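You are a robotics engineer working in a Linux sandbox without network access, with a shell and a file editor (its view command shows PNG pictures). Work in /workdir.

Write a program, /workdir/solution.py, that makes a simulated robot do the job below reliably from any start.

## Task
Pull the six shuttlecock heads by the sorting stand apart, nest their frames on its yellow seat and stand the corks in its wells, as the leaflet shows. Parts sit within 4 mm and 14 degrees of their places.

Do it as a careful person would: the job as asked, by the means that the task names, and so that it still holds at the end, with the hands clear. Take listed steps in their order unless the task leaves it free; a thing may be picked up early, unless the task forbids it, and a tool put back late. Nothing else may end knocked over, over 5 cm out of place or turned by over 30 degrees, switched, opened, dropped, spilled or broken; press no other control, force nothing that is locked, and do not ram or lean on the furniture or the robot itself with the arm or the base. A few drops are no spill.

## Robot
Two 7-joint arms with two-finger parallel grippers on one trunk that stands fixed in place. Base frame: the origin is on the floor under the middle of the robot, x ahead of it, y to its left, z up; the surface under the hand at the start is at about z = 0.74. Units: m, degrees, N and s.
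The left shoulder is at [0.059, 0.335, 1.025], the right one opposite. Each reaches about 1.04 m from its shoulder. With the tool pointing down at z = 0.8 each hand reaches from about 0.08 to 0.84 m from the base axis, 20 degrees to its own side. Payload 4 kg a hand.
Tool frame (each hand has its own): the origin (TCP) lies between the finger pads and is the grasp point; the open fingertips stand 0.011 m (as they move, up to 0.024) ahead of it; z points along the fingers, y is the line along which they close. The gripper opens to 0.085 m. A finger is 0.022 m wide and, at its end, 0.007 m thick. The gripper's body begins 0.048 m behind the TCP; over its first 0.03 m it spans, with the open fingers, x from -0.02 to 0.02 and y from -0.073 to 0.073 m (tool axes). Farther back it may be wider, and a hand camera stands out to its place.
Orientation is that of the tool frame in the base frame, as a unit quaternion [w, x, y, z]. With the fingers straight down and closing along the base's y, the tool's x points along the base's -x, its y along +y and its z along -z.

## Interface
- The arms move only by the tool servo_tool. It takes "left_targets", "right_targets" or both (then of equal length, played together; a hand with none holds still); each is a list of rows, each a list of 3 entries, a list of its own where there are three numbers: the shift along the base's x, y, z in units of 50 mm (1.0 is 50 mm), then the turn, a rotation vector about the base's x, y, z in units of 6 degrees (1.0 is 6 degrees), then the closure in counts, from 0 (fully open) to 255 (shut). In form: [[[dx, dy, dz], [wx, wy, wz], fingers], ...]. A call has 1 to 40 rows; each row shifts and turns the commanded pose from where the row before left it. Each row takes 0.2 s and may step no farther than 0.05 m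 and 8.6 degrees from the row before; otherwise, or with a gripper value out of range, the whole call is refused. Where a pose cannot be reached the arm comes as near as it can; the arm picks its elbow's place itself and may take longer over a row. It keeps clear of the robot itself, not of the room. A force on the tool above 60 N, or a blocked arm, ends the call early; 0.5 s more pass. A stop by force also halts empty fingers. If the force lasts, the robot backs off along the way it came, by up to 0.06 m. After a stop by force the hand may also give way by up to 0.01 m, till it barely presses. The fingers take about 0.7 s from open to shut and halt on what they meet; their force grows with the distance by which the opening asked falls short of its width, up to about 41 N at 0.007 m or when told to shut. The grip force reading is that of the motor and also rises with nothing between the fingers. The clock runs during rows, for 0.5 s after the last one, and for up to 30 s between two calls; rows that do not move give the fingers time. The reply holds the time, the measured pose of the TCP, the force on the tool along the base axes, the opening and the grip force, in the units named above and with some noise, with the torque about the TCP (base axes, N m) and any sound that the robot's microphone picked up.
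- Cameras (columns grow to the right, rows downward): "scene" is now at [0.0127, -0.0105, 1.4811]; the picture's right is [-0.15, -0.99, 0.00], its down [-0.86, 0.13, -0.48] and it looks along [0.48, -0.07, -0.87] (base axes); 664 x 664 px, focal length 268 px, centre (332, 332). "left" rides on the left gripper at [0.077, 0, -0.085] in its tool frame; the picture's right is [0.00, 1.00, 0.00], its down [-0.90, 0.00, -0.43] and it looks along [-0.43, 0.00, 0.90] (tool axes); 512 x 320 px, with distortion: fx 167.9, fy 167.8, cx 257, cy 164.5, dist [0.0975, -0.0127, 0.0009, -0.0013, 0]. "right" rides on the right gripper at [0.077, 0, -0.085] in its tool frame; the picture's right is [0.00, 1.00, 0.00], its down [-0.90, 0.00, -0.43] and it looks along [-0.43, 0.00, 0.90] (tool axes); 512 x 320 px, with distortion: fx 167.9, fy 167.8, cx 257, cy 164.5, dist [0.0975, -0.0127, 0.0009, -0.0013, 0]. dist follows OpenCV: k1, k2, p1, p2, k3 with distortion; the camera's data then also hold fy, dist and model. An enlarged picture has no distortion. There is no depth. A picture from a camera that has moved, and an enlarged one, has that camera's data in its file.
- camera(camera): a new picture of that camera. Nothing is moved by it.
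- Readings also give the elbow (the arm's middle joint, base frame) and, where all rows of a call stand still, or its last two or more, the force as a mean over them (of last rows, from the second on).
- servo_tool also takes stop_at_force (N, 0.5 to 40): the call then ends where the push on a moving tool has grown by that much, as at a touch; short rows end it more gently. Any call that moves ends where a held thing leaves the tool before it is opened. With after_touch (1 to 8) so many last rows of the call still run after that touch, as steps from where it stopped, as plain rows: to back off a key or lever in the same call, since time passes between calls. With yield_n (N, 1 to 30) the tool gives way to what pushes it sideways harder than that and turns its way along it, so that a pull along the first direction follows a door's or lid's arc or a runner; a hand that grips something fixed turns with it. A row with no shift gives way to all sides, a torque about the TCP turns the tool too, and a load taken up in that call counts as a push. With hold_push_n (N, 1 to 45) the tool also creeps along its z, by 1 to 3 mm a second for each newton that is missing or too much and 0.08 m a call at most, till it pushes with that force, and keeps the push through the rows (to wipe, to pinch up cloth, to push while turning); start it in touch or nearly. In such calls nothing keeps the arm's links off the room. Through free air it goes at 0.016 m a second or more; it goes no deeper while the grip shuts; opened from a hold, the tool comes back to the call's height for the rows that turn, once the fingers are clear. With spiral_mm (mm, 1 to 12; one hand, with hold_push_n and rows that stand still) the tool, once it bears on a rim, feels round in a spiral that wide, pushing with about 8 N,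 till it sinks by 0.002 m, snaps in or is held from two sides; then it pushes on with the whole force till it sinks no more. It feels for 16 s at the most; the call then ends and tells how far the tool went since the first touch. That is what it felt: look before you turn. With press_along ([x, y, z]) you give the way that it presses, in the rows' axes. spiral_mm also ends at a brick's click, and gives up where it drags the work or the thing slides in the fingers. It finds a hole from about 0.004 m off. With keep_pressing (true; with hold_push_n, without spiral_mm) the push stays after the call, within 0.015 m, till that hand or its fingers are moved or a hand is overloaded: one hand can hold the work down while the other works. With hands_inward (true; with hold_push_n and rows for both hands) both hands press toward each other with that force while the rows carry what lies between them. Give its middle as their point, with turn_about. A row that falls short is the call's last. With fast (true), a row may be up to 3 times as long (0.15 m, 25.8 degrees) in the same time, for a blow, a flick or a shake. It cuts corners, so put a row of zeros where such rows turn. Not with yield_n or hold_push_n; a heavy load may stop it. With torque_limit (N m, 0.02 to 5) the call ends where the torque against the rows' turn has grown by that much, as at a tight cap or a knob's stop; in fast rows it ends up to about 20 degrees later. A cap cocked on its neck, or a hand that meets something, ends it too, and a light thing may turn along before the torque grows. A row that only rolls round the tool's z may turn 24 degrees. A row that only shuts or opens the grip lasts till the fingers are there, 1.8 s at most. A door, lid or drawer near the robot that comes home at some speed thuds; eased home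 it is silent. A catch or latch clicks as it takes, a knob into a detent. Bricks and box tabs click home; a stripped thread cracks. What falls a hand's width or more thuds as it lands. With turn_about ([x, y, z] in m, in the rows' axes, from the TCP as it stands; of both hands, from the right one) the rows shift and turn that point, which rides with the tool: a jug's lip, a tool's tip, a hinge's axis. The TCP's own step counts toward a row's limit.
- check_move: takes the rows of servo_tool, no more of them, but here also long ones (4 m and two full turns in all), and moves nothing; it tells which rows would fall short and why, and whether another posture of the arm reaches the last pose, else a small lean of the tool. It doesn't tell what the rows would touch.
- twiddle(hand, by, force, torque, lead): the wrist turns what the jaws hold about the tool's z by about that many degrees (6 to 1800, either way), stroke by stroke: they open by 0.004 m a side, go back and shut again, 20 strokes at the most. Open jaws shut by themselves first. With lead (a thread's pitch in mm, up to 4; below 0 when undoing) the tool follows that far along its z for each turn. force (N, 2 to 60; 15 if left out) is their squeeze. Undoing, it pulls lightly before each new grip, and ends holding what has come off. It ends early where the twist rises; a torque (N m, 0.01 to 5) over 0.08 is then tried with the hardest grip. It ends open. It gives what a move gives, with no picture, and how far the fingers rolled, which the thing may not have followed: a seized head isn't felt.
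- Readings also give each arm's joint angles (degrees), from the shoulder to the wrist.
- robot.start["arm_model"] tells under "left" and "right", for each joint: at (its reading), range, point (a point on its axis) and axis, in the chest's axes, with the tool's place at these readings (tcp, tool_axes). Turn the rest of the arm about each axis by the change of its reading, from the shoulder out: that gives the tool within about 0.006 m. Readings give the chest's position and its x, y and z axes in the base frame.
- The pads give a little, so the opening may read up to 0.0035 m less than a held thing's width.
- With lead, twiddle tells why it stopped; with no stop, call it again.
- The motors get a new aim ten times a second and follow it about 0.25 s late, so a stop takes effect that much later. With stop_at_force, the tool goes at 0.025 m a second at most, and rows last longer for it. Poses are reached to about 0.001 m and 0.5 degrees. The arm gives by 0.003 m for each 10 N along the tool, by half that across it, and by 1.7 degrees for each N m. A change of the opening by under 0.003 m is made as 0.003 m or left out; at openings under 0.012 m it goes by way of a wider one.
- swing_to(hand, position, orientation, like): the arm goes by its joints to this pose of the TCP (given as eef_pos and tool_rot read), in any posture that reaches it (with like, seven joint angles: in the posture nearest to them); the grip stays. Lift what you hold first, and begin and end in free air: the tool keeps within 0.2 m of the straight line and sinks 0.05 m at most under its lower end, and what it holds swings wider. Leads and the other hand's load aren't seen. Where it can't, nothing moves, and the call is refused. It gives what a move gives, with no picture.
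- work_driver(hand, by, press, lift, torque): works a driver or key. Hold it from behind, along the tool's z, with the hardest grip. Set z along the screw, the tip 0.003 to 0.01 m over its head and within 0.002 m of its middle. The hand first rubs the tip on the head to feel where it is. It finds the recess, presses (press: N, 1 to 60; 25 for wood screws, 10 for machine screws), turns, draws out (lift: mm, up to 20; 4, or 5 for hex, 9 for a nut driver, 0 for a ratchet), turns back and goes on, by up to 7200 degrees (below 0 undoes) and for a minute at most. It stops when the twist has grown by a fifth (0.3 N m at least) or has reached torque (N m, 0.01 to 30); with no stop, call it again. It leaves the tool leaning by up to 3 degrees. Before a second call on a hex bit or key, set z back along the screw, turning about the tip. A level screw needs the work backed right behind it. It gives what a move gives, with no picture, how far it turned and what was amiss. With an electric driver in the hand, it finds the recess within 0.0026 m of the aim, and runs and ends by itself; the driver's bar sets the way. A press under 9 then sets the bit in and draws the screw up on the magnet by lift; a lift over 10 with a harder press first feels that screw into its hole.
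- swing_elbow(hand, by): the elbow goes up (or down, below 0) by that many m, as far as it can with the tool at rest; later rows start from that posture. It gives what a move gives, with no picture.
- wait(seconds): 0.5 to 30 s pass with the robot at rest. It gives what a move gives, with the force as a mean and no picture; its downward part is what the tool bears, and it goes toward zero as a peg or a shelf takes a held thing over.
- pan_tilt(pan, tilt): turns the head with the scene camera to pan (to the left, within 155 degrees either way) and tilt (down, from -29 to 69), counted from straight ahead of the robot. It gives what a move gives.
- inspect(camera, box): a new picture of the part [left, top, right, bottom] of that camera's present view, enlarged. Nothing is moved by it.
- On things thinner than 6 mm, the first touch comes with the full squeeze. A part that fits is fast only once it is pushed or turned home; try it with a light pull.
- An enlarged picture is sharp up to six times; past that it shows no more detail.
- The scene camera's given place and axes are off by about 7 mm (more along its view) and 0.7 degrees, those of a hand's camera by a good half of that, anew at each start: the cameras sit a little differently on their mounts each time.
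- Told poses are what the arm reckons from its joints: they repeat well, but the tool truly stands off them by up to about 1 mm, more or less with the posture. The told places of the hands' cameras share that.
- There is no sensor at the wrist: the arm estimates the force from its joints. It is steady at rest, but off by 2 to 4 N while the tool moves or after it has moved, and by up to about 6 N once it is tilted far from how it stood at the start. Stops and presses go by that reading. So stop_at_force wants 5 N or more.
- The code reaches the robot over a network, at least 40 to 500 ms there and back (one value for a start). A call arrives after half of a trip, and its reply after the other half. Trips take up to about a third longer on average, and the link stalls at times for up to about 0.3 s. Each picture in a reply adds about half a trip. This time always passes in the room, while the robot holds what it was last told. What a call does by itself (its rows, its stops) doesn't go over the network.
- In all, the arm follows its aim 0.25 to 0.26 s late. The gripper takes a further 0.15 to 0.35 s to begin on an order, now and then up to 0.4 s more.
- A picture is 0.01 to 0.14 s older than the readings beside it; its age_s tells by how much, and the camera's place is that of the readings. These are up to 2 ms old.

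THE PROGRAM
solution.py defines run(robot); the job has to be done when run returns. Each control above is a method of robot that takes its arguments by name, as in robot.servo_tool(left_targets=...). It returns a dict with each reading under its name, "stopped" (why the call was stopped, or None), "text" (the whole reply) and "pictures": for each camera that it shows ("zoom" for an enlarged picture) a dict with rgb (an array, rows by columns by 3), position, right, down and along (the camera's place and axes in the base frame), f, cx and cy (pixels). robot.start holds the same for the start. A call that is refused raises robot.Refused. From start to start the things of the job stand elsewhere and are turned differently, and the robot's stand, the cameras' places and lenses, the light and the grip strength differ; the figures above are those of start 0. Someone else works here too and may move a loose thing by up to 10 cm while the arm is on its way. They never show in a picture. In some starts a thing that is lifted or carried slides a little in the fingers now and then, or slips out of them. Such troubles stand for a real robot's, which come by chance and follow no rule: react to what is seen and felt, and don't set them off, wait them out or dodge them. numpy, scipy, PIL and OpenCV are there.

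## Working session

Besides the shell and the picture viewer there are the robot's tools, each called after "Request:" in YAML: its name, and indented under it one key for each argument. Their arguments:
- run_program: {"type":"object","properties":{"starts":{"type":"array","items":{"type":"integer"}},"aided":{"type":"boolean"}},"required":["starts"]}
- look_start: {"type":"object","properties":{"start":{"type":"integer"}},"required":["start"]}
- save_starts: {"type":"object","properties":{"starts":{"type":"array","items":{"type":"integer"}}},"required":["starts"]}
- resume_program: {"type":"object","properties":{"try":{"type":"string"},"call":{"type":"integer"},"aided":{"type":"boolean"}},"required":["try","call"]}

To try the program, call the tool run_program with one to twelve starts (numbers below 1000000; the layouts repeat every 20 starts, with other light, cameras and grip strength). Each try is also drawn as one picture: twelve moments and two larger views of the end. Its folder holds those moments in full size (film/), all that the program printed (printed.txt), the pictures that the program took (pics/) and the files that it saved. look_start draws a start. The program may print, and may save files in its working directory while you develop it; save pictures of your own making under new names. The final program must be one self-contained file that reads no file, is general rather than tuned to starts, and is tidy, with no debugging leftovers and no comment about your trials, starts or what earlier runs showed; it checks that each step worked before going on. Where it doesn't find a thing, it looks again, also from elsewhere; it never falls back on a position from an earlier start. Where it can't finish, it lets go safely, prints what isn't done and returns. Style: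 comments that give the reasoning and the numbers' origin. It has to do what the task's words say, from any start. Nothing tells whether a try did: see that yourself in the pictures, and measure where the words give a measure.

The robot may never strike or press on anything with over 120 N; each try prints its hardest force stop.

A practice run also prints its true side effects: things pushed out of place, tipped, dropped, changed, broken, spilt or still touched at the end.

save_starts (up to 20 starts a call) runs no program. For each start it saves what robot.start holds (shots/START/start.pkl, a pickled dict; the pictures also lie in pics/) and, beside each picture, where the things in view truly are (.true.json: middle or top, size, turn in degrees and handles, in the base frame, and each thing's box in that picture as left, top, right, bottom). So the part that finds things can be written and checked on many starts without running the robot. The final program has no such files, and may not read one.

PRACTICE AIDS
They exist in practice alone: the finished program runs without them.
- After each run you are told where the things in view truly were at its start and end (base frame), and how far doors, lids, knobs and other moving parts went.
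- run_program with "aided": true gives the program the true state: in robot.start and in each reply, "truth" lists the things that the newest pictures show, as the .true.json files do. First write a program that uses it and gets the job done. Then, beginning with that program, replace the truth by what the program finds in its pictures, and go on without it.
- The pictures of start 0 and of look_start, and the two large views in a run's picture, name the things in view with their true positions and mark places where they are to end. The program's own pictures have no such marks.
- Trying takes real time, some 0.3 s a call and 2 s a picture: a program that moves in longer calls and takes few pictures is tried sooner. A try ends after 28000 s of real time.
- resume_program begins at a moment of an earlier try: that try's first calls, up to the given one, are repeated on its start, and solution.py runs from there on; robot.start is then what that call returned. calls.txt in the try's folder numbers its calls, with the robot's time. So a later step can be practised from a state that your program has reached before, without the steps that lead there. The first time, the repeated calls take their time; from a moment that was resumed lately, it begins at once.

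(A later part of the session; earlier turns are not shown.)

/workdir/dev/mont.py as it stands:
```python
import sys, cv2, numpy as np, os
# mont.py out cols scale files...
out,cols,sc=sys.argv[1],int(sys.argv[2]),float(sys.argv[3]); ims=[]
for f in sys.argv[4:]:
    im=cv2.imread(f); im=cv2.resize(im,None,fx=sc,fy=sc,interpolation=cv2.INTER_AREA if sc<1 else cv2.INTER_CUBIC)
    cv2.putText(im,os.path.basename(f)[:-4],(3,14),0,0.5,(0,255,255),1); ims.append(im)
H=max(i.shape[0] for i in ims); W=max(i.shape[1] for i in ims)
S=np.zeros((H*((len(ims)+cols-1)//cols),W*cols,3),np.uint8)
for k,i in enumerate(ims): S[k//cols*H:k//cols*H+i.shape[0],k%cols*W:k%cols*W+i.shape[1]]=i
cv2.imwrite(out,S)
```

Request:
run_program:
  starts: [0]
  aided: true

```text
start 0: the program ran to its end; ended at 64 s after 37 calls; force stops 0; side effects: none; picture: runs/010_start0/film.png
truly, at the start (base frame, m): used cork middle [0.43, 0.195, 0.753], turned -63.0 degrees; used frame middle [0.442, 0.171, 0.757], turned -63.0 degrees; used cork middle [0.321, 0.098, 0.753], turned 97.0 degrees; used frame middle [0.318, 0.124, 0.757], turned 97.0 degrees; used cork middle [0.338, 0.013, 0.753], turned -54.0 degrees; used frame middle [0.354, -0.008, 0.757], turned -54.0 degrees; used cork middle [0.256, -0.084, 0.753], turned -71.0 degrees; used frame middle [0.265, -0.109, 0.757], turned -71.0 degrees; used cork middle [0.327, -0.24, 0.753], turned 72.0 degrees; used frame middle [0.335, -0.215, 0.757], turned 72.0 degrees; used cork middle [0.516, -0.271, 0.753], turned -77.0 degrees; used frame middle [0.522, -0.297, 0.757], turned -77.0 degrees; setting cone middle [0.45, 0.375, 0.775], turned 90.0 degrees; leaflet middle [0.698, 0.0, 0.873], turned -74.0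 degrees; setting cone middle [0.52, 0.415, 0.775], turned 90.0 degrees; setting cone middle [0.375, 0.375, 0.775], turned 90.0 degrees
truly, at the end (base frame, m): used cork middle [0.43, 0.195, 0.753], turned -63.0 degrees; used frame middle [0.442, 0.171, 0.757], turned -63.0 degrees; used cork middle [0.321, 0.098, 0.753], turned 97.0 degrees; used frame middle [0.318, 0.124, 0.757], turned 97.0 degrees; used cork middle [0.338, 0.013, 0.753], turned -54.0 degrees; used frame middle [0.354, -0.008, 0.757], turned -54.0 degrees; used cork middle [0.256, -0.084, 0.753], turned -71.0 degrees; used frame middle [0.265, -0.109, 0.757], turned -71.0 degrees; used cork middle [0.327, -0.24, 0.753], turned 72.0 degrees; used frame middle [0.335, -0.215, 0.757], turned 72.0 degrees; used cork middle [0.516, -0.271, 0.753], turned -77.0 degrees; used frame middle [0.522, -0.297, 0.757], turned -77.0 degrees; red thumb nut middle [0.39, -0.6, 0.864], turned -90.0 degrees; blue speed band middle [0.285, 0.482, 0.759], turned 90.0 degrees; green speed band middle [0.285, 0.53, 0.759], turned 90.0 degrees; wheel guard middle [0.39, -0.7, 0.86], turned -90.0 degrees
.753], 'size': [0.026, 0.026, 0.023], 'yaw': 72.0, 'tilt': 82, 'foot_top_z': [0.738, 0.767]}, {'name': 'used frame', 'centre': [0.335, -0.215, 0.757], 'size': [0.039, 0.039, 0.04], 'yaw': 72.0, 'tilt': 82, 'foot_top_z': [0.734, 0.779]}, {'name': 'used cork', 'centre': [0.516, -0.271, 0.753], 'size': [0.026, 0.026, 0.023], 'yaw': -77.0, 'tilt': 82, 'foot_top_z': [0.738, 0.767]}, {'name': 'used frame', 'centre': [0.522, -0.297, 0.757], 'size': [0.039, 0.039, 0.04], 'yaw': -77.0, 'tilt': 82, 'foot_top_z': [0.734, 0.779]}, {'name': 'red thumb nut', 'centre': [0.39, -0.6, 0.864], 'size': [0.03, 0.03, 0.015], 'yaw': -90.0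, 'tilt': 0, 'foot_top_z': [0.856, 0.871]}, {'name': 'blue speed band', 'centre': [0.285, 0.482, 0.759], 'size': [0.027, 0.027, 0.006], 'yaw': 90.0, 'tilt': 0, 'foot_top_z': [0.756, 0.762]}, {'name': 'green speed band', 'centre': [0.285, 0.53, 0.759], 'size': [0.027, 0.027, 0.006], 'yaw': 90.0, 'tilt': 0, 'foot_top_z': [0.756, 0.762]}, {'name': 'red speed band', 'centre': [0.285, 0.434, 0.759], 'size': [0.027, 0.027, 0.006], 'yaw': 90.0, 'tilt': 0, 'foot_top_z': [0.756, 0.762]}], 'pictures': {}}
st_left0 [147.  71.] [366. 174.] (320, 512, 3) 408.6 [20.8, 49.7, -44.1, 70.1, 33.7, 72.9, 115.9]
st_left1 [196.  17.] [319. 200.] (320, 512, 3) 305.9 [29.3, 41.0, -23.5, 73.9, 16.3, 68.3, 36.6]
st_left2 [135.  64.] [380. 178.] (320, 512, 3) 366.6 [43.9, 40.1, -0.4, 79.7, 0.3, 60.3, -44.3]
st_left3 [195.  18.] [317. 201.] (320, 512, 3) 307.5 [55.4, 41.6, 22.7, 71.2, -15.4, 70.2, -122.9]
st_left4 [140.  80.] [373. 162.] (320, 512, 3) 383.9 [31.9, 69.3, -2.6, 19.2, -12.0, 112.1, -35.6]
st_left5 [206.  32.] [311. 224.] (320, 512, 3) 288.7 [-1.1, 37.7, -36.1, 102.3, -1.7, 33.9, 64.8]
st_left6 [139.  65.] [374. 192.] (320, 512, 3) 381.6 [27.1, 78.1, -42.3, 16.5, 25.1, 109.0, 139.3]
st_right0 [148.  70.] [369. 174.] (320, 512, 3) 405.3 [7.3, 43.1, -46.0, 85.0, 32.8, 65.9, 120.6]
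st_right1 [195.  16.] [318. 200.] (320, 512, 3) 307.7 [17.8, 33.6, -24.4, 87.8, 15.0, 61.8, 44.1]
st_right2 [133.  63.] [379. 178.] (320, 512, 3) 366.6 [34.9, 32.6, -0.7, 94.5, 0.3, 52.8, -36.0]
st_right3 [196.  16.] [319. 200.] (320, 512, 3) 307.7 [49.4, 33.3, 23.1, 86.7, -14.1, 62.6, -113.6]
st_right4 [139.  81.] [373. 162.] (320, 512, 3) 382.3 [23.8, 57.2, -3.2, 46.0, -8.1, 99.2, -25.8]
st_right5 [203.  32.] [308. 224.] (320, 512, 3) 288.7 [-18.4, 36.6, -41.2, 107.8, -1.7, 35.9, 76.1]
st_right6 [141.  65.] [376. 191.] (320, 512, 3) 381.7 [11.1, 69.9, -46.8, 43.8, 27.6, 97.7, 138.4]
```

```bash
cd /workdir/dev; R=$(ls -d ../runs/* | tail -1); echo $R; head -c 2500 $R/printed.txt;  python3 mont.py m.png 4 0.7 $R/st_*.png
```

```text
../runs/010_start0
[-52.1, 0.0, -16.3, 109.6, -0.1, 70.2, 125.9] [-56.1, 0.3, -20.3, 109.4, -0.1, 70.2, 125.6] ["left joints allow a turn about the tool's z of", "right joints allow a turn about the tool's z of"] [50.0, -300.0]
[]
{'stopped': None, 'text': 'left hand would fall short: row 1 (row 1: joint 6, 7 at its end (1 is at the shoulder); short by 0.002 m and 105.0 degrees; another posture of the arm reaches the last pose)', 'left hand would fall short': 'row 1 (row 1: joint 6, 7 at its end (1 is at the shoulder); short by 0.002 m and 105.0 degrees; another posture of the arm reaches the last pose)', 'truth': [{'name': 'used cork', 'centre': [0.43, 0.195, 0.753], 'size': [0.026, 0.026, 0.023], 'yaw': -63.0, 'tilt': 82, 'foot_top_z': [0.738, 0.767]}, {'name': 'used frame', 'centre': [0.442, 0.171, 0.757], 'size': [0.039, 0.039, 0.04], 'yaw': -63.0, 'tilt': 82, 'foot_top_z': [0.734, 0.779]}, {'name': 'used cork', 'centre': [0.321, 0.098, 0.753], 'size': [0.026, 0.026, 0.023], 'yaw': 97.0, 'tilt': 82, 'foot_top_z': [0.738, 0.767]}, {'name':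 'used frame', 'centre': [0.318, 0.124, 0.757], 'size': [0.039, 0.039, 0.04], 'yaw': 97.0, 'tilt': 82, 'foot_top_z': [0.734, 0.779]}, {'name': 'used cork', 'centre': [0.338, 0.013, 0.753], 'size': [0.026, 0.026, 0.023], 'yaw': -54.0, 'tilt': 82, 'foot_top_z': [0.738, 0.767]}, {'name': 'used frame', 'centre': [0.354, -0.008, 0.757], 'size': [0.039, 0.039, 0.04], 'yaw': -54.0, 'tilt': 82, 'foot_top_z': [0.734, 0.779]}, {'name': 'used cork', 'centre': [0.256, -0.084, 0.753], 'size': [0.026, 0.026, 0.023], 'yaw': -71.0, 'tilt': 82, 'foot_top_z': [0.738, 0.767]}, {'name': 'used frame', 'centre': [0.265, -0.109, 0.757], 'size': [0.039, 0.039, 0.04], 'yaw': -71.0, 'tilt': 82, 'foot_top_z': [0.734, 0.779]}, {'name': 'used cork', 'centre': [0.327, -0.24, 0.753], 'size': [0.026, 0.026, 0.023], 'yaw': 72.0, 'tilt': 82, 'foot_top_z': [0.738, 0.767]}, {'name': 'used frame', 'centre': [0.335, -0.215, 0.757], 'size': [0.039, 0.039, 0.04], 'yaw': 72.0, 'tilt': 82, 'foot_top_z': [0.734, 0.779]}, {'name': 'used cork', 'centre': [0.516, -0.271, 0.753], 'size': [0.026, 0.026, 0.023], 'yaw': -77.0, 'tilt': 82, 'foot_top_z': [0.738, 0.767]}, {'name': 'used frame', 'centre': [0.522, -0.297, 0.757], 'size': [0.039, 0.039, 0.04], 'yaw': -77.0, 'tilt': 82, 'foot_top_z': [0.734, 0.779]}, {'name': 'red thumb nut', 'centre': [0.39, -0.6, 0.864], 'size': [0.03, 0.03, 0.015], 'yaw': -90.0, 'tilt': 0, 'foot_top_z': [0.856, 0.871]}, {'name': 'blue speed band', 'centre':
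```

View /workdir/dev/m.png

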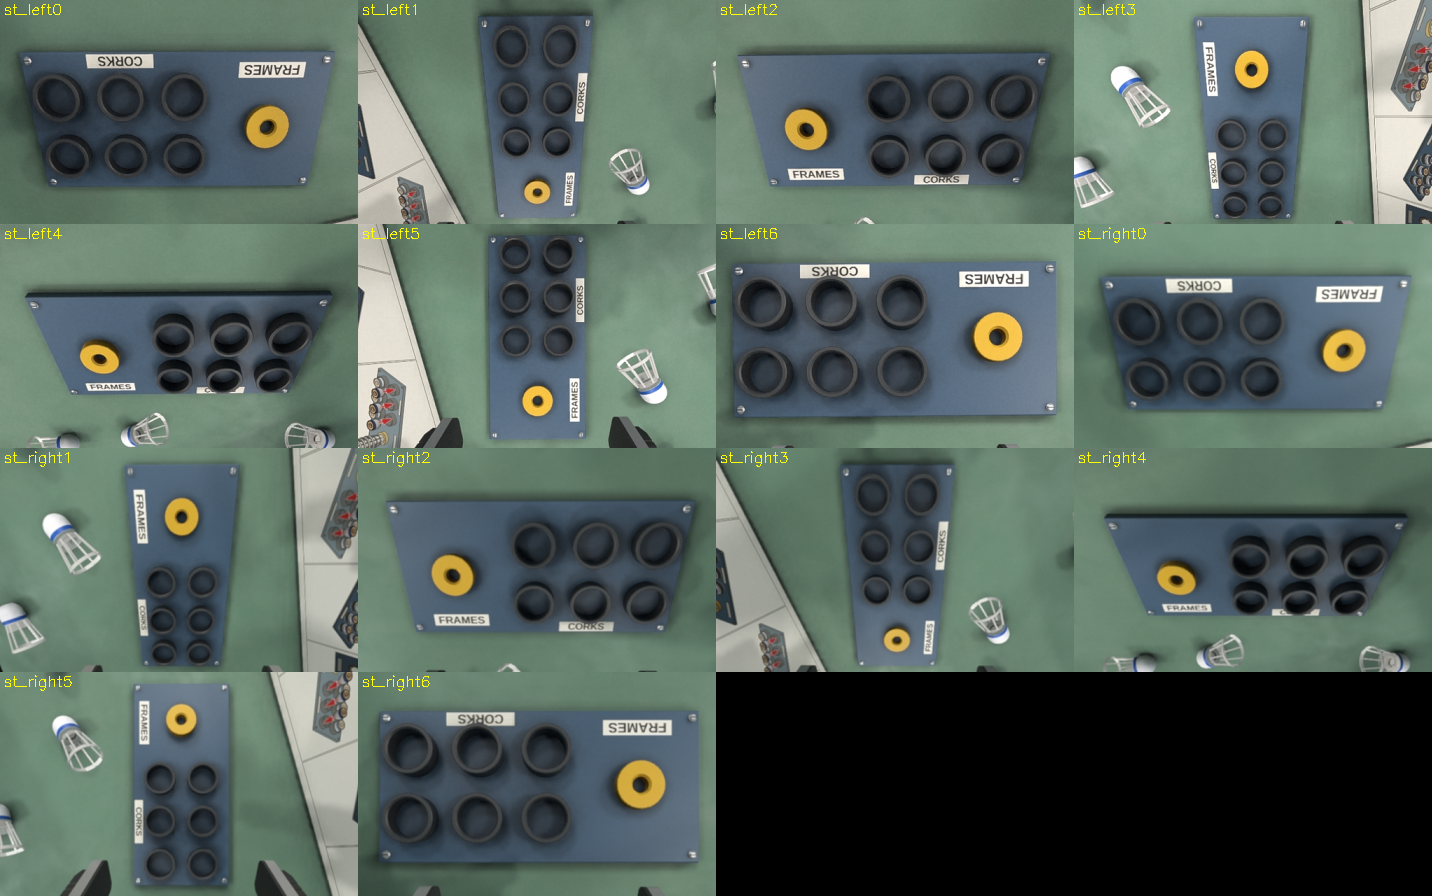

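```bash
cd /workdir; ls; ls dev runs; cat dev/lib0.py; cat dev/vis.py
```

```text
dev
pics
runs
shots
solution.py
start0
dev:
e1.py
e2.py
e3.py
e4.py
e5.py
e6.py
e7.py
e8.py
lib0.py
m.png
m2.png
mont.py
sheet.png
sheet.py
t1.py
t2.py
t3.py
vis.py

runs:
002_start0
003_start0
004_start0
005_start0
006_start0
007_start0
007_start1
007_start12
007_start17
007_start19
007_start2
007_start3
007_start5
007_start6
007_start7
007_start8
007_start9
008_start0
009_start0
010_start0
import numpy as np, cv2, pickle
from scipy.spatial.transform import Rotation as Rot
np.set_printoptions(precision=4, suppress=True, linewidth=160)
def unit(v):
    v=np.asarray(v,float); return v/np.linalg.norm(v)
def rot(axis,deg): return Rot.from_rotvec(unit(axis)*np.radians(deg)).as_matrix()
def qmat(q): return Rot.from_quat([q[1],q[2],q[3],q[0]]).as_matrix()
def matq(R):
    x,y,z,w=Rot.from_matrix(R).as_quat(); return [w,x,y,z]
DOWN=np.diag([-1.,1,-1])
def down(yaw=0,tilt=0): return rot([0,0,1],yaw)@DOWN@rot([0,1,0],tilt)
def frame_zy(z,y):
    z=unit(z); y=unit(np.asarray(y,float)-z*np.dot(y,z)); return np.stack([np.cross(y,z),y,z],1)
def counts(w): return float(np.clip(255*(1-w/0.085),0,255))
class Bot:
    def __init__(s,robot):
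        s.r=robot; s.last=robot.start; s.cmd={}; s.grip={}; s.n=0
        for h in('left','right'):
            s.cmd[h]=s.pose(h); s.grip[h]=0 if s.last[h+'_grip_force']<3 else 255
    def pose(s,h): return np.array(s.last[h+'_eef_pos']),qmat(s.last[h+'_tool_rot'])
    def note(s,r):
        if 'left_eef_pos' in r: s.last=r
        return r
    def go(s,goals,step=0.03,turn=8.0,hold=0,nmin=1,**kw):
        n=nmin; D={}
        for h,(p,R,g) in goals.items():
            p0,R0=s.cmd[h]
            p=p0 if p is None else np.array(p,float); R=R0 if R is None else R
            w=np.degrees(Rot.from_matrix(R@R0.T).as_rotvec()); D[h]=(p-p0,w,p,R)
            if g is not None: s.grip[h]=g
            n=max(n,int(np.ceil(np.linalg.norm(p-p0)/step)),int(np.ceil(np.linalg.norm(w)/turn)))
        rows={h:[[list(D[h][0]/n/0.05),list(D[h][1]/n/6),s.grip[h]]]*n+[[[0,0,0],[0,0,0],s.grip[h]]]*hold for h in D}
        for i in range(0,n+hold,40):
            r=s.note(s.r.servo_tool(**{h+'_targets':rows[h][i:i+40] for h in rows},**kw))
            if r['stopped']: break
        for h in D:
            s.cmd[h]=s.pose(h) if r['stopped'] else D[h][2:]
            p,R=s.pose(h)
            print(h,'go err mm',(p-D[h][2])*1000,'deg %.2f'%np.degrees(Rot.from_matrix(R@D[h][3].T).magnitude()),'F',r[h+'_wrist_force'],'w',r[h+'_gripper_width'],r[h+'_grip_force'],'J',r[h+'_joint angles'],r['stopped'] or '', 't',r['time'])
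        for l in r['text'].split('\n'):
            if not l.startswith(('left','right','chest','time','head')): print('   >>',l)
        return r
    def mv(s,h,p=None,R=None,g=None,**kw): return s.go({h:(p,R,g)},**kw)
    def swing(s,h,p,R,like=None):
        kw={} if like is None else {'like':list(like)}
        r=s.note(s.r.swing_to(hand=h,position=list(p),orientation=matq(R),**kw)); s.cmd[h]=s.pose(h)
        print('swing',h,(s.cmd[h][0]-p)*1000,r[h+'_joint angles'],r['stopped'],r['time'])
        return r
    def cam_pose(s,h):
        p,R=s.pose(h); return p+R@[0.077,0,-0.085],R@np.array([[0,-0.9026,-0.4304],[1,0,0],[0,-0.4304,0.9026]])
    def zoom(s,h,P,size,name=None):
        if h=='scene':
            c=s.scene; C=c['position'];M=np.stack([c['right'],c['down'],c['along']],1); q=M.T@(np.array(P)-C); f=c['f']
            u,v=f*q[0]/q[2]+332,f*q[1]/q[2]+332; a=b=f*size/q[2]/2
        else:
            C,M=s.cam_pose(h); q=M.T@(np.array(P)-C); x,y=q[:2]/q[2]; r2=x*x+y*y; k=1+0.0975*r2-0.0127*r2*r2
            u,v=167.9*x*k+257,167.8*y*k+164.5; b=167.9*size/q[2]/2; a=b*1.6
        r=s.r.inspect(camera=h,box=[int(round(t)) for t in (u-a,v-b,u+a,v+b)])
        s.save(r['pictures']['zoom'],name,h); return r
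    def pic(s,h,name=None):
        r=s.r.camera(camera=h); s.save(r['pictures'][h],name,h)
        if h=='scene': s.scene=r['pictures'][h]
        return r
    def save(s,pic,name,h):
        if name:
            d=dict(pic); d['hand']=h; d['poses']={k:s.pose(k) for k in('left','right')}; d['widths']={k:s.last[k+'_gripper_width'] for k in('left','right')}
            pickle.dump(d,open(name+'.pkl','wb')); cv2.imwrite(name+'.png',pic['rgb'][...,::-1])
    def truth(s,r,names=('used cork','used frame')):
        t=r.get('truth',[])
        if isinstance(t,dict): t=t.get('things',t)
        for x in t:
            if x['name'] in names: print('   T',x['name'],x['centre'],x.get('yaw'),x.get('tilt'),x.get('foot_top_z'))
import numpy as np, cv2
from scipy.spatial.transform import Rotation
MM=0.001
UP=np.array([0.,0,1])
WHITE,BLUE,TAN,YELLOW,DARK=range(5)
D=dict(cr=13.0,ch=23.0,dome=12.0,domer=13.0,b0=17.5,b1=22.0,tan=11.3,hole=6.0,
       ringr=18.9,ringh=38.0,ringH=4.0,ringW=1.2,rib0r=11.0,rib0h=6.0,rib1r=18.3,rib1h=36.0,ribw=1.3,discr=12.0,disch=5.7,discH=1.4,off=18.0,
       seatr=17.0,seath=8.0,wo=17.6,wi=14.0,wh=14.0,wx=24.0,wy0=-67.0,wp=48.0,px0=-58.,px1=58.,py0=-190.,py1=45.,
       fx0=-50.,fx1=-38.,fy0=-22.,fy1=22.,kx0=-56.,kx1=-44.,ky0=-137.,ky1=-93.)
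def unit(v):
    v=np.asarray(v,float); return v/np.maximum(np.linalg.norm(v,axis=-1,keepdims=True),1e-12)
def dot(a,b): return np.einsum('...i,...i->...',a,b)
def circle(r,h,n,centre=(0,0)):
    a=2*np.pi*(np.arange(n)+0.5)/n
    out=np.stack([np.cos(a),np.sin(a),0*a],1)
    return out*r+[centre[0],centre[1],h],np.cross(UP,out)*2*np.pi*r/n,out
def line(a,b,n):
    a,b=np.asarray(a,float),np.asarray(b,float)
    t=((np.arange(n)+0.5)/n)[:,None]
    return a[...,None,:]+t*(b-a)[...,None,:],(b-a)[...,None,:]/n+0*t
class Outline:
    def __init__(s,eye): s.eye=eye[:,None,:]; s.parts=[]
    def across(s,p,t):
        m=np.cross(t,unit(p-s.eye)); w=np.linalg.norm(m,axis=-1); return m/np.maximum(w,1e-9)[...,None],w
    def add(s,p,m,w,colour,depth=9.0):
        s.parts.append((p+0*m,m,w,np.full(m.shape[1],colour),depth+0*w))
    def edge(s,p,t,out,colour,seen=True,depth=9.0):
        m,w=s.across(p,t); s.add(p,m*np.sign(dot(m,out))[...,None],w*seen,colour,depth)
    def strip(s,p,t,sides,colour,seen=True):
        m,w=s.across(p,t); half=sum(np.abs(dot(m,x)) for x in sides)/2
        for k in(1,-1): s.add(p+k*half[...,None]*m,k*m,w*seen,colour,half)
    def facing(s,p,n): return dot(unit(s.eye-p),n)
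    def arrays(s):
        p,m,w,c,d=zip(*s.parts)
        return np.concatenate(p,1)*MM,np.concatenate(m,1),np.concatenate(w,1),np.concatenate(c),np.concatenate(d,1)*MM
def outline(kind,eye,n=32,ribs=True):
    eye=eye/MM; o=Outline(eye)
    if kind in('cork','head'):
        c=np.array([0,0,D['dome']]); v=unit(eye-c); dist=np.linalg.norm(eye-c,axis=1)[:,None,None]
        e1=unit(np.cross(UP,v)+[1e-9,0,0]); e2=np.cross(v,e1)
        a=np.pi*(np.arange(n//2)+0.5)/(n//2)
        m=np.cos(a)[:,None]*e1[:,None]-np.sin(a)[:,None]*e2[:,None]; k=D['domer']/dist
        m=m*np.sqrt(1-k*k)+k*v[:,None]
        p=c+D['domer']*m
        o.add(p,m,(p[...,2]>0.3)*(m[...,2]<0)*np.pi*D['cr']/(n//2),WHITE)
        k=np.clip(D['cr']/np.linalg.norm(eye[:,:2],axis=1),0,1)[:,None]; toward=np.cross(e1,UP)
        for sgn in(1,-1):
            side=sgn*e1*np.sqrt(1-k*k)+k*toward
            p,t=line(side*D['cr']+[0,0,D['dome']],side*D['cr']+[0,0,D['b0']],max(n//12,1))
            o.edge(p,t,side[:,None],WHITE,k<1)
        p,t,out=circle(D['cr'],(D['b0']+D['b1'])/2,n)
        o.strip(p,t,[UP*(D['b1']-D['b0'])],BLUE,o.facing(p,out)>0.05)
    if kind=='cork':
        p,t,out=circle(D['cr'],D['ch'],n); top=o.facing(p,UP)>0.1
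        o.edge(p,t,out,WHITE,top&(o.facing(p,out)<0),1.0)
        p,t,out=circle(D['tan'],D['ch'],n); o.edge(p,t,out,TAN,o.facing(p,UP)>0.15)
        p,t,out=circle(D['hole'],D['ch'],n//2); o.edge(p,t,out,DARK,o.facing(p,UP)>0.15)
    if kind in('frame','head'):
        base=np.array([0,0,D['off'] if kind=='head' else 0])
        def clear(p):
            if kind=='frame': return True
            ray=unit(p-o.eye); c=np.array([0,0,13.0])-p; al=dot(c,ray)
            return (al>0)|(dot(c,c)-al*al>15**2)
        p,t,out=circle(D['ringr'],D['ringh'],n); p=p+base
        o.strip(p,t,[UP*D['ringH'],out*D['ringW']],WHITE,clear(p))
        if ribs:
            out=circle(1,0,8)[2]
            p,t=line(out*D['rib0r']+[0,0,D['rib0h']],out*D['rib1r']+[0,0,D['rib1h']],8)
            p,t=p[:,2:].reshape(-1,3)+base,t[:,2:].reshape(-1,3)
            m,w=o.across(p,t); o.strip(p,t,[m*D['ribw']],WHITE,0.6*clear(p))
        if kind=='frame':
            p,t,out=circle(D['discr'],D['disch'],n*3//4); m,w=o.across(p,t); m=m*np.sign(dot(m,out))[...,None]
            o.add(p+m*np.abs(m[...,2:])*D['discH']/2,m,w,WHITE)
    if kind=='stand':
        p,t,out=circle(D['seatr'],D['seath'],n); o.edge(p,t,out,YELLOW,o.facing(p,out)<0)
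        p,t,out=circle(D['seatr'],0,n); o.edge(p,t,out,YELLOW,o.facing(p,out)>0)
        for i in(1,-1):
            for j in range(3):
                c=(i*D['wx'],D['wy0']-j*D['wp'])
                p,t,out=circle(D['wo'],D['wh'],n//2,c); o.edge(p,t,-out,BLUE,o.facing(p,out)<-0.05)
                p,t,out=circle(D['wo'],0,n//2,c); o.edge(p,t,-out,BLUE,o.facing(p,out)>0.05)
                p,t,out=circle(D['wi'],D['wh'],n//2,c); o.edge(p,t,out,BLUE,o.facing(p,out)>0.05)
        for k,colour,cnt in(('p',BLUE,n//2),('f',WHITE,n//5),('k',WHITE,n//5)):
            x0,x1,y0,y1=[D[k+q] for q in('x0','x1','y0','y1')]
            cs=np.array([[x0,y0,0],[x1,y0,0],[x1,y1,0],[x0,y1,0]])
            p,t=line(cs,np.roll(cs,-1,0),cnt); p,t=p.reshape(-1,3),t.reshape(-1,3); out=unit(np.cross(t,UP))
            if k=='p':
                o.edge(p-6*UP*0-(o.facing(p,out)>0)[...,None]*8*UP,t,out,colour,0.3)
            else: o.edge(p,t,out,colour,1,0.8)
    return o.arrays()
class Picture:
    def __init__(s,d,fix=None):
        s.rgb=d['rgb']; s.eye=np.array(d['position'],float)
        s.axes=Rotation.from_matrix(np.stack([d['right'],d['down'],d['along']],1)).as_matrix()
        if fix is not None: s.eye=s.eye+s.axes@fix[:3]; s.axes=s.axes@Rotation.from_rotvec(fix[3:]).as_matrix()
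        s.f=d['f']; s.centre=np.array([d['cx'],d['cy']])-0.5; s.cache={}
    def project(s,P):
        q=(P-s.eye)@s.axes; return s.f*q[...,:2]/np.maximum(q[...,2:],1e-3)+s.centre
    def ray(s,uv):
        xy=(np.asarray(uv,float)-s.centre)/s.f
        return np.concatenate([xy,np.ones_like(xy[...,:1])],-1)@s.axes.T
    def at_height(s,uv,z):
        d=s.ray(uv); return s.eye+d*(z-s.eye[2])/d[...,2:]
    def pixel(s,P): return dot(P-s.eye,s.axes[:,2])/s.f
    def layers(s,sigma):
        key=round(2*np.log2(max(sigma,0.7)))
        if key not in s.cache:
            r,g,b=cv2.split(cv2.GaussianBlur(s.rgb.astype(np.float32),(0,0),2**(key/2)))
            light=(r+g+b)/3
            L=[np.minimum(r,b)-1.5*np.maximum(g-(r+b)/2,0),1.5*(b-np.maximum(r,g*0.5+r*0.5)),2.5*np.maximum(r-b,-10),(r+g)/2-b,-light]
            s.cache[key]=[cv2.merge([x,light+10]) for x in L]
        return s.cache[key]
    def sample(s,P,colour,sigma):
        uv=s.project(P).astype(np.float32); out=np.empty(uv.shape,np.float32); L=s.layers(sigma)
        for c in np.unique(colour):
            k=colour==c; out[:,k]=cv2.remap(L[c],np.ascontiguousarray(uv[:,k]),None,cv2.INTER_LINEAR,borderMode=cv2.BORDER_REPLICATE)
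        return out[...,0],out[...,1]
def model_in(pic,kind,R,foot,**kw):
    p,m,w,c,d=outline(kind,np.einsum('nji,nj->ni',R,pic.eye-foot),**kw)
    Rt=R.transpose(0,2,1)
    return p@Rt+foot[:,None],m@Rt,w,c,d
def evidence(pic,kind,R,foot,gap,**kw):
    p,m,w,c,d=model_in(pic,kind,R,foot,**kw); sigma=0.6*gap/pic.pixel(foot.mean(0))
    fi,li=pic.sample(p-m*np.minimum(d,gap)[...,None],c,sigma); fo,lo=pic.sample(p+m*gap,c,sigma)
    return np.tanh((fi-fo)/(li+lo)/0.12),w
def edge_offsets(pic,kind,R,foot,span,n=48):
    p,m,w,c,d=[x[0] if x.ndim>1 else x for x in model_in(pic,kind,R[None],foot[None],n=n)]
    k=w>0.05; p,m,w,c,d=p[k],m[k],w[k],c[k],d[k]
    px=pic.pixel(foot); gap=max(span/5,1.2*px); s=np.linspace(-span,span,21)[:,None]
    fi,li=pic.sample(p+m*(s-gap)[...,None],c,0.5*gap/px); fo,lo=pic.sample(p+m*(s+gap)[...,None],c,0.5*gap/px)
    resp=(fi-fo)/(li+lo).mean(0)
    i=np.argmax((resp*np.exp(-0.5*(s/span)**2))[1:-1],0)+1; j=np.arange(len(i))
    a,b,e=resp[i-1,j],resp[i,j],resp[i+1,j]
    off=s[i,0]+np.clip(0.5*(a-e)/np.minimum(a-2*b+e,-1e-6),-1,1)*span/10
    # strips thinner than the blur look wider than they are
    off=off-np.where(d<gap,gap-d,0)*(d<0.79*MM)*0.9
    return p,m,off,w*np.tanh(np.maximum(b-0.03,0)/0.12),w
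def refine(pics,kind,R,foot,prior=None,spans=(3,2,2,1.2,1.2,0.8,0.8,0.6)):
    R,foot=R.copy(),foot.copy()
    for span in spans:
        A,b,W,T=[],[],[],[]
        for pic in pics:
            sp=max(span*MM,2*pic.pixel(foot))
            p,m,off,w,w0=edge_offsets(pic,kind,R,foot,sp)
            A.append(np.hstack([m,np.cross(p-foot,m)])); b.append(off); W.append(w); T.append(np.full(len(w),sp/3))
        A,b,W,T=np.vstack(A),np.concatenate(b),np.concatenate(W),np.concatenate(T)
        H0=np.diag([1/0.01**2]*3+[1/0.3**2]*3); g0=np.zeros(6)
        if prior:
            r=prior(R,foot); J=np.stack([(prior(Rotation.from_rotvec(e[3:]).as_matrix()@R,foot+e[:3])-r)/1e-5 for e in np.eye(6)*1e-5],1)
            H0=H0+J.T@J; g0=-J.T@r
        x=np.zeros(6)
        for it in range(4):
            res=b-A@x; ww=W/(1+(res/T/(2 if it==0 else 1))**2)**2/T**2/4
            H=H0+A.T@(A*ww[:,None]); x=np.linalg.solve(H,g0+A.T@(ww*b))
        R=Rotation.from_rotvec(x[3:]).as_matrix()@R; foot=foot+x[:3]
    return R,foot,dict(cost=np.sum(W*(1-1/(1+(res/T)**2)))/W.sum(),rms=np.sqrt(np.sum(ww*res**2)/ww.sum()),H=H)
def with_axis(a,spin=0.):
    a=unit(a); x=unit(np.cross([0.3,0.9,0.1],a)); y=np.cross(a,x); c,s=np.cos(spin),np.sin(spin)
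    c,s=np.asarray(c)[...,None],np.asarray(s)[...,None]
    return np.stack([c*x+s*y,c*y-s*x,a+0*c],-1)
def best_spin(pic,kind,R,foot):
    Rs=R@Rotation.from_rotvec(np.arange(15)[:,None]*np.radians(3)*UP).as_matrix()
    e,w=evidence(pic,kind,Rs,np.tile(foot,(15,1)),1.5*MM); return Rs[np.argmax((e*w).sum(1))]
def overlay(pic,kind,R,foot,im=None,sc=1):
    if im is None: im=cv2.resize(pic.rgb,None,fx=sc,fy=sc,interpolation=cv2.INTER_CUBIC)
    p,m,w,c,d=model_in(pic,kind,R[None],foot[None],n=64)
    for uv,ww,cc in zip(pic.project(p[0]),w[0],c):
        if ww>0.05: cv2.circle(im,tuple(int(x) for x in ((uv+0.5)*sc-0.5)*16),16,[(255,0,0),(255,255,0),(255,0,255),(255,0,0),(0,255,255)][cc],-1,cv2.LINE_AA,4)
    return im
```

```bash
cd /workdir; cat dev/t3.py; cat dev/t1.py; cat dev/e8.py; cat dev/mont.py; ls runs/010_start0; cat shots/0/pics/*scene*.true.json | head -c 3000
```

```text
from vis import *
from t1 import load
import time
def ax(yaw,tilt): y,t=np.radians([yaw,tilt]); return np.array([np.sin(t)*np.cos(y),np.sin(t)*np.sin(y),np.cos(t)])
items=[('003_start0/'+n,'head',[0.321,0.098,0.753],ax(97,82),11.5) for n in('a5','a6','a7','a8','a9')]
items+=[('005_start0/c3','cork',[0.36,0.22,0.753],ax(-90,79),11.5),('008_start0/f0','cork',[0.36,0.22,0.753],ax(-90,79),11.5),('008_start0/f3','cork',[0.36,0.2,0.7515],UP,11.5),('008_start0/f4','cork',[0.36,0.2,0.852],UP,11.5),
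 ('006_start0/d1','frame',[0.37,-0.069,0.76],UP,20),('005_start0/c8','frame',[0.47,0.022,0.771],UP,20),('005_start0/c4','frame',[0.469,0.022,0.815],UP,20)]
def fitall(items,show=False):
    ims=[];out=[]
    for f,kind,c,a,h in items:
        pic=Picture(load('../runs/'+f+'.pkl')); R=with_axis(a); foot=np.array(c)-a*h*MM
        R,foot,i=refine([pic],kind,R,foot,spans=(4,3,3)) if kind=='cork' else (R,foot,0)
        if kind!='cork':
            rng=np.random.default_rng(0); fs=foot+rng.normal(0,0.002,(300,3))*[1,1,0.3]
            e,w=evidence(pic,kind,np.tile(R,(300,1,1)),fs,1.5*MM,ribs=False); foot=fs[np.argmax((e*w).sum(1))]
            R=best_spin(pic,kind,R,foot)
        t=time.time();R,foot,i=refine([pic],kind,R,foot); out.append((pic,kind,R,foot))
        e,w=evidence(pic,kind,R[None],foot[None],0.6*MM)
        if show:
            print(f,kind,(foot+R[:,2]*h*MM-c)*1000,'ang %.1f'%np.degrees(np.arccos(R[:,2]@a)),'cost %.2f rms %.3f'%(i['cost'],i['rms']*1000),'ev %.0f/%.0f'%((e*w).sum(),w.sum()),'t %.2f'%(time.time()-t))
            ims.append(overlay(pic,kind,R,foot))
    if show: cv2.imwrite('m.png',np.vstack([np.hstack(ims[i:i+3]) for i in range(0,12,3)])[...,::-1])
    return out
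if __name__=='__main__': fitall(items,True)
import pickle,numpy as np,cv2
np.set_printoptions(precision=4,suppress=True)
def load(f): return pickle.load(open(f,'rb'))
def ray(p,u,v):
    if 'dist' in p:
        K=np.array([[p['f'],0,p['cx']],[0,p['fy'],p['cy']],[0,0,1]])
        x,y=cv2.undistortPoints(np.array([[[u,v]]],float),K,np.array(p['dist'],float))[0,0]
    else: x,y=(u-p['cx'])/p['f'],(v-p['cy'])/p['f']
    return p['along']+x*p['right']+y*p['down']
def atz(p,u,v,z):
    d=ray(p,u,v); return p['position']+d*(z-p['position'][2])/d[2]
if __name__=='__main__':
  for f in ['003_start0/a2','003_start0/a4','004_start0/b4','004_start0/b7']:
    p=load('../runs/'+f+'.pkl'); print({k:v for k,v in p.items() if k not in('rgb','poses')})
  p=load('../runs/003_start0/a2.pkl')
  for z in (0.75,0.755,0.76):
    print(z,atz(p,193,238,z), np.linalg.norm(atz(p,81,238,z)-atz(p,305,238,z)),np.linalg.norm(atz(p,144,238,z)-atz(p,242,238,z)),np.linalg.norm(atz(p,155,238,z)-atz(p,232,238,z)))
    q=load('../runs/004_start0/b4.pkl'); print('  ',atz(q,436,84,z))
    q=load('../runs/003_start0/a4.pkl'); print('  ',[atz(q,*uv,z) for uv in [(66,112),(243,112),(421,110),(88,271),(245,271),(396,272)]], np.linalg.norm(atz(q,179,112,z)-atz(q,307,112,z)),np.linalg.norm(atz(q,193,112,z)-atz(q,293,112,z)))
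import builtins
def run(robot):
    b=Bot(robot)
    global print
    P=builtins.print
    print=lambda *a,**k:None
    b.go({'left':([0.30,0.5,1.03],down(90),0),'right':([0.30,-0.5,1.03],down(-90),0)},step=0.05)
    P(b.last['left_joint angles'],b.last['right_joint angles'],[k for k in b.last if 'allow' in k],b.last.get('left joints allow a turn about the tool\'s z of'))
    r=robot.pan_tilt(pan=0,tilt=60); P(list(r['pictures']))
    b.pic('scene','sc'); S=np.array([0.47,-0.05,0.748])
    b.zoom('scene',S,0.3,'sz')
    r=robot.check_move(left_targets=[[[0,0,0],[0,0,-40],0]]); P(r)
    r=robot.check_move(left_targets=[[[0,0,0],[0,0,10],0]]); P(r)
    r=robot.check_move(left_targets=[[[4,-4,0],[0,0,0],0],[[8,-8,0],[0,0,0],0]]); P(r)
    def z(h,n,pts):
        C,M=b.cam_pose(h); q=(pts-C)@M; xy=q[:,:2]/q[:,2:]; r2=(xy**2).sum(1,keepdims=True); uv=167.9*xy*(1+0.0975*r2-0.0127*r2*r2)+[257,164.5]
        lo=np.clip(uv.min(0),0,[512,320]); hi=np.clip(uv.max(0),0,[512,320])
        r=robot.inspect(camera=h,box=[int(lo[0]),int(lo[1]),int(hi[0]),int(hi[1])]); b.save(r['pictures']['zoom'],n,h); P(n,lo.round(),hi.round(),r['pictures']['zoom']['rgb'].shape,r['pictures']['zoom']['f'],b.last[h+'_joint angles'])
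    pts=S+np.array([[x,y,0] for x in(-.07,.07) for y in(-.13,.13)])
    for h,s in(('left',1),('right',-1)):
        for i,(yaw,tilt,hz) in enumerate([(0,0,0.9),(90,0,0.92),(180,0,0.88),(270,0,0.92),(180,-25,0.86),(90,25,0.90),(0,25,0.86)]):
            R=down(s*yaw,tilt); C=np.array([0.077,0,-0.085]); look=R@unit([-0.25,0,0.97]); 
            eye=S-look*(hz+0.085-0.748)/-look[2]
            if i in(1,2,3,5,6) or 1: b.mv(h,eye-R@C,R,step=0.05)
            z(h,f'st_{h}{i}',pts)
        b.mv(h,[0.30,s*0.5,1.03],down(s*90),step=0.05)
import sys, cv2, numpy as np, os
# mont.py out cols scale files...
out,cols,sc=sys.argv[1],int(sys.argv[2]),float(sys.argv[3]); ims=[]
for f in sys.argv[4:]:
    im=cv2.imread(f); im=cv2.resize(im,None,fx=sc,fy=sc,interpolation=cv2.INTER_AREA if sc<1 else cv2.INTER_CUBIC)
    cv2.putText(im,os.path.basename(f)[:-4],(3,14),0,0.5,(0,255,255),1); ims.append(im)
H=max(i.shape[0] for i in ims); W=max(i.shape[1] for i in ims)
S=np.zeros((H*((len(ims)+cols-1)//cols),W*cols,3),np.uint8)
for k,i in enumerate(ims): S[k//cols*H:k//cols*H+i.shape[0],k%cols*W:k%cols*W+i.shape[1]]=i
cv2.imwrite(out,S)
calls.txt
film
film.png
pics
printed.txt
sc.pkl
sc.png
solution.py
st_left0.pkl
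st_left0.png
st_left1.pkl
st_left1.png
st_left2.pkl
st_left2.png
st_left3.pkl
st_left3.png
st_left4.pkl
st_left4.png
st_left5.pkl
st_left5.png
st_left6.pkl
st_left6.png
st_right0.pkl
st_right0.png
st_right1.pkl
st_right1.png
st_right2.pkl
st_right2.png
st_right3.pkl
st_right3.png
st_right4.pkl
st_right4.png
st_right5.pkl
st_right5.png
st_right6.pkl
st_right6.png
sz.pkl
sz.png
{"time_s": 0.0, "things": [{"name": "used cork", "centre": [0.43, 0.195, 0.753], "size": [0.026, 0.026, 0.023], "yaw": -63.0, "tilt": 82, "foot_top_z": [0.738, 0.767], "box": [241, 335, 251, 344]}, {"name": "used frame", "centre": [0.442, 0.171, 0.757], "size": [0.039, 0.039, 0.04], "yaw": -63.0, "tilt": 82, "foot_top_z": [0.734, 0.779], "box": [247, 327, 262, 341]}, {"name": "used cork", "centre": [0.321, 0.098, 0.753], "size": [0.026, 0.026, 0.023], "yaw": 97.0, "tilt": 82, "foot_top_z": [0.738, 0.767], "box": [274, 365, 283, 374]}, {"name": "used frame", "centre": [0.318, 0.124, 0.757], "size": [0.039, 0.039, 0.04], "yaw": 97.0, "tilt": 82, "foot_top_z": [0.734, 0.779], "box": [261, 365, 276, 379]}, {"name": "used cork", "centre": [0.338, 0.013, 0.753], "size": [0.026, 0.026, 0.023], "yaw": -54.0, "tilt": 82, "foot_top_z": [0.738, 0.767], "box": [303, 354, 314, 364]}, {"name": "used frame", "centre": [0.354, -0.008, 0.757], "size": [0.039, 0.039, 0.04], "yaw": -54.0, "tilt": 82, "foot_top_z": [0.734, 0.779], "box": [308, 345, 324, 360]}, {"name": "used cork", "centre": [0.256, -0.084, 0.753], "size": [0.026, 0.026, 0.023], "yaw": -71.0, "tilt": 82, "foot_top_z": [0.738, 0.767], "box": [340, 376, 350, 386]}, {"name": "used frame", "centre": [0.265, -0.109, 0.757], "size": [0.039, 0.039, 0.04], "yaw": -71.0, "tilt": 82, "foot_top_z": [0.734, 0.779], "box": [347, 368, 362, 384]}, {"name": "used cork",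 "centre": [0.327, -0.24, 0.753], "size": [0.026, 0.026, 0.023], "yaw": 72.0, "tilt": 82, "foot_top_z": [0.738, 0.767], "box": [387, 347, 396, 357]}, {"name": "used frame", "centre": [0.335, -0.215, 0.757], "size": [0.039, 0.039, 0.04], "yaw": 72.0, "tilt": 82, "foot_top_z": [0.734, 0.779], "box": [375, 343, 390, 356]}, {"name": "used cork", "centre": [0.516, -0.271, 0.753], "size": [0.026, 0.026, 0.023], "yaw": -77.0, "tilt": 82, "foot_top_z": [0.738, 0.767], "box": [383, 295, 392, 304]}, {"name": "used frame", "centre": [0.522, -0.297, 0.757], "size": [0.039, 0.039, 0.04], "yaw": -77.0, "tilt": 82, "foot_top_z": [0.734, 0.779], "box": [389, 289, 403, 302]}, {"name": "setting cone", "centre": [0.45, 0.375, 0.775], "size": [0.037, 0.037, 0.07], "yaw": 90.0, "tilt": 0, "foot_top_z": [0.74, 0.81], "box": [174, 330, 193, 348]}, {"name": "leaflet", "centre": [0.698, 0.0, 0.873], "size": [0.42, 0.193, 0.265], "yaw": -74.0, "tilt": 0, "foot_top_z": [0.74, 1.005], "box": [216, 177, 365, 309]}, {"name": "setting cone", "centre": [0.52, 0.415, 0.775], "size": [0.037, 0.037, 0.07], "yaw": 90.0, "tilt": 0, "foot_top_z": [0.74, 0.81], "box": [163, 312, 182, 330]}, {"name": "setting cone", "centre": [0.375, 0.375, 0.775], "size": [0.037, 0.037, 0.07], "yaw": 90.0, "tilt": 0, "foot_top_z": [0.74, 0.81], "box": [170, 354, 190, 370]}]}
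```

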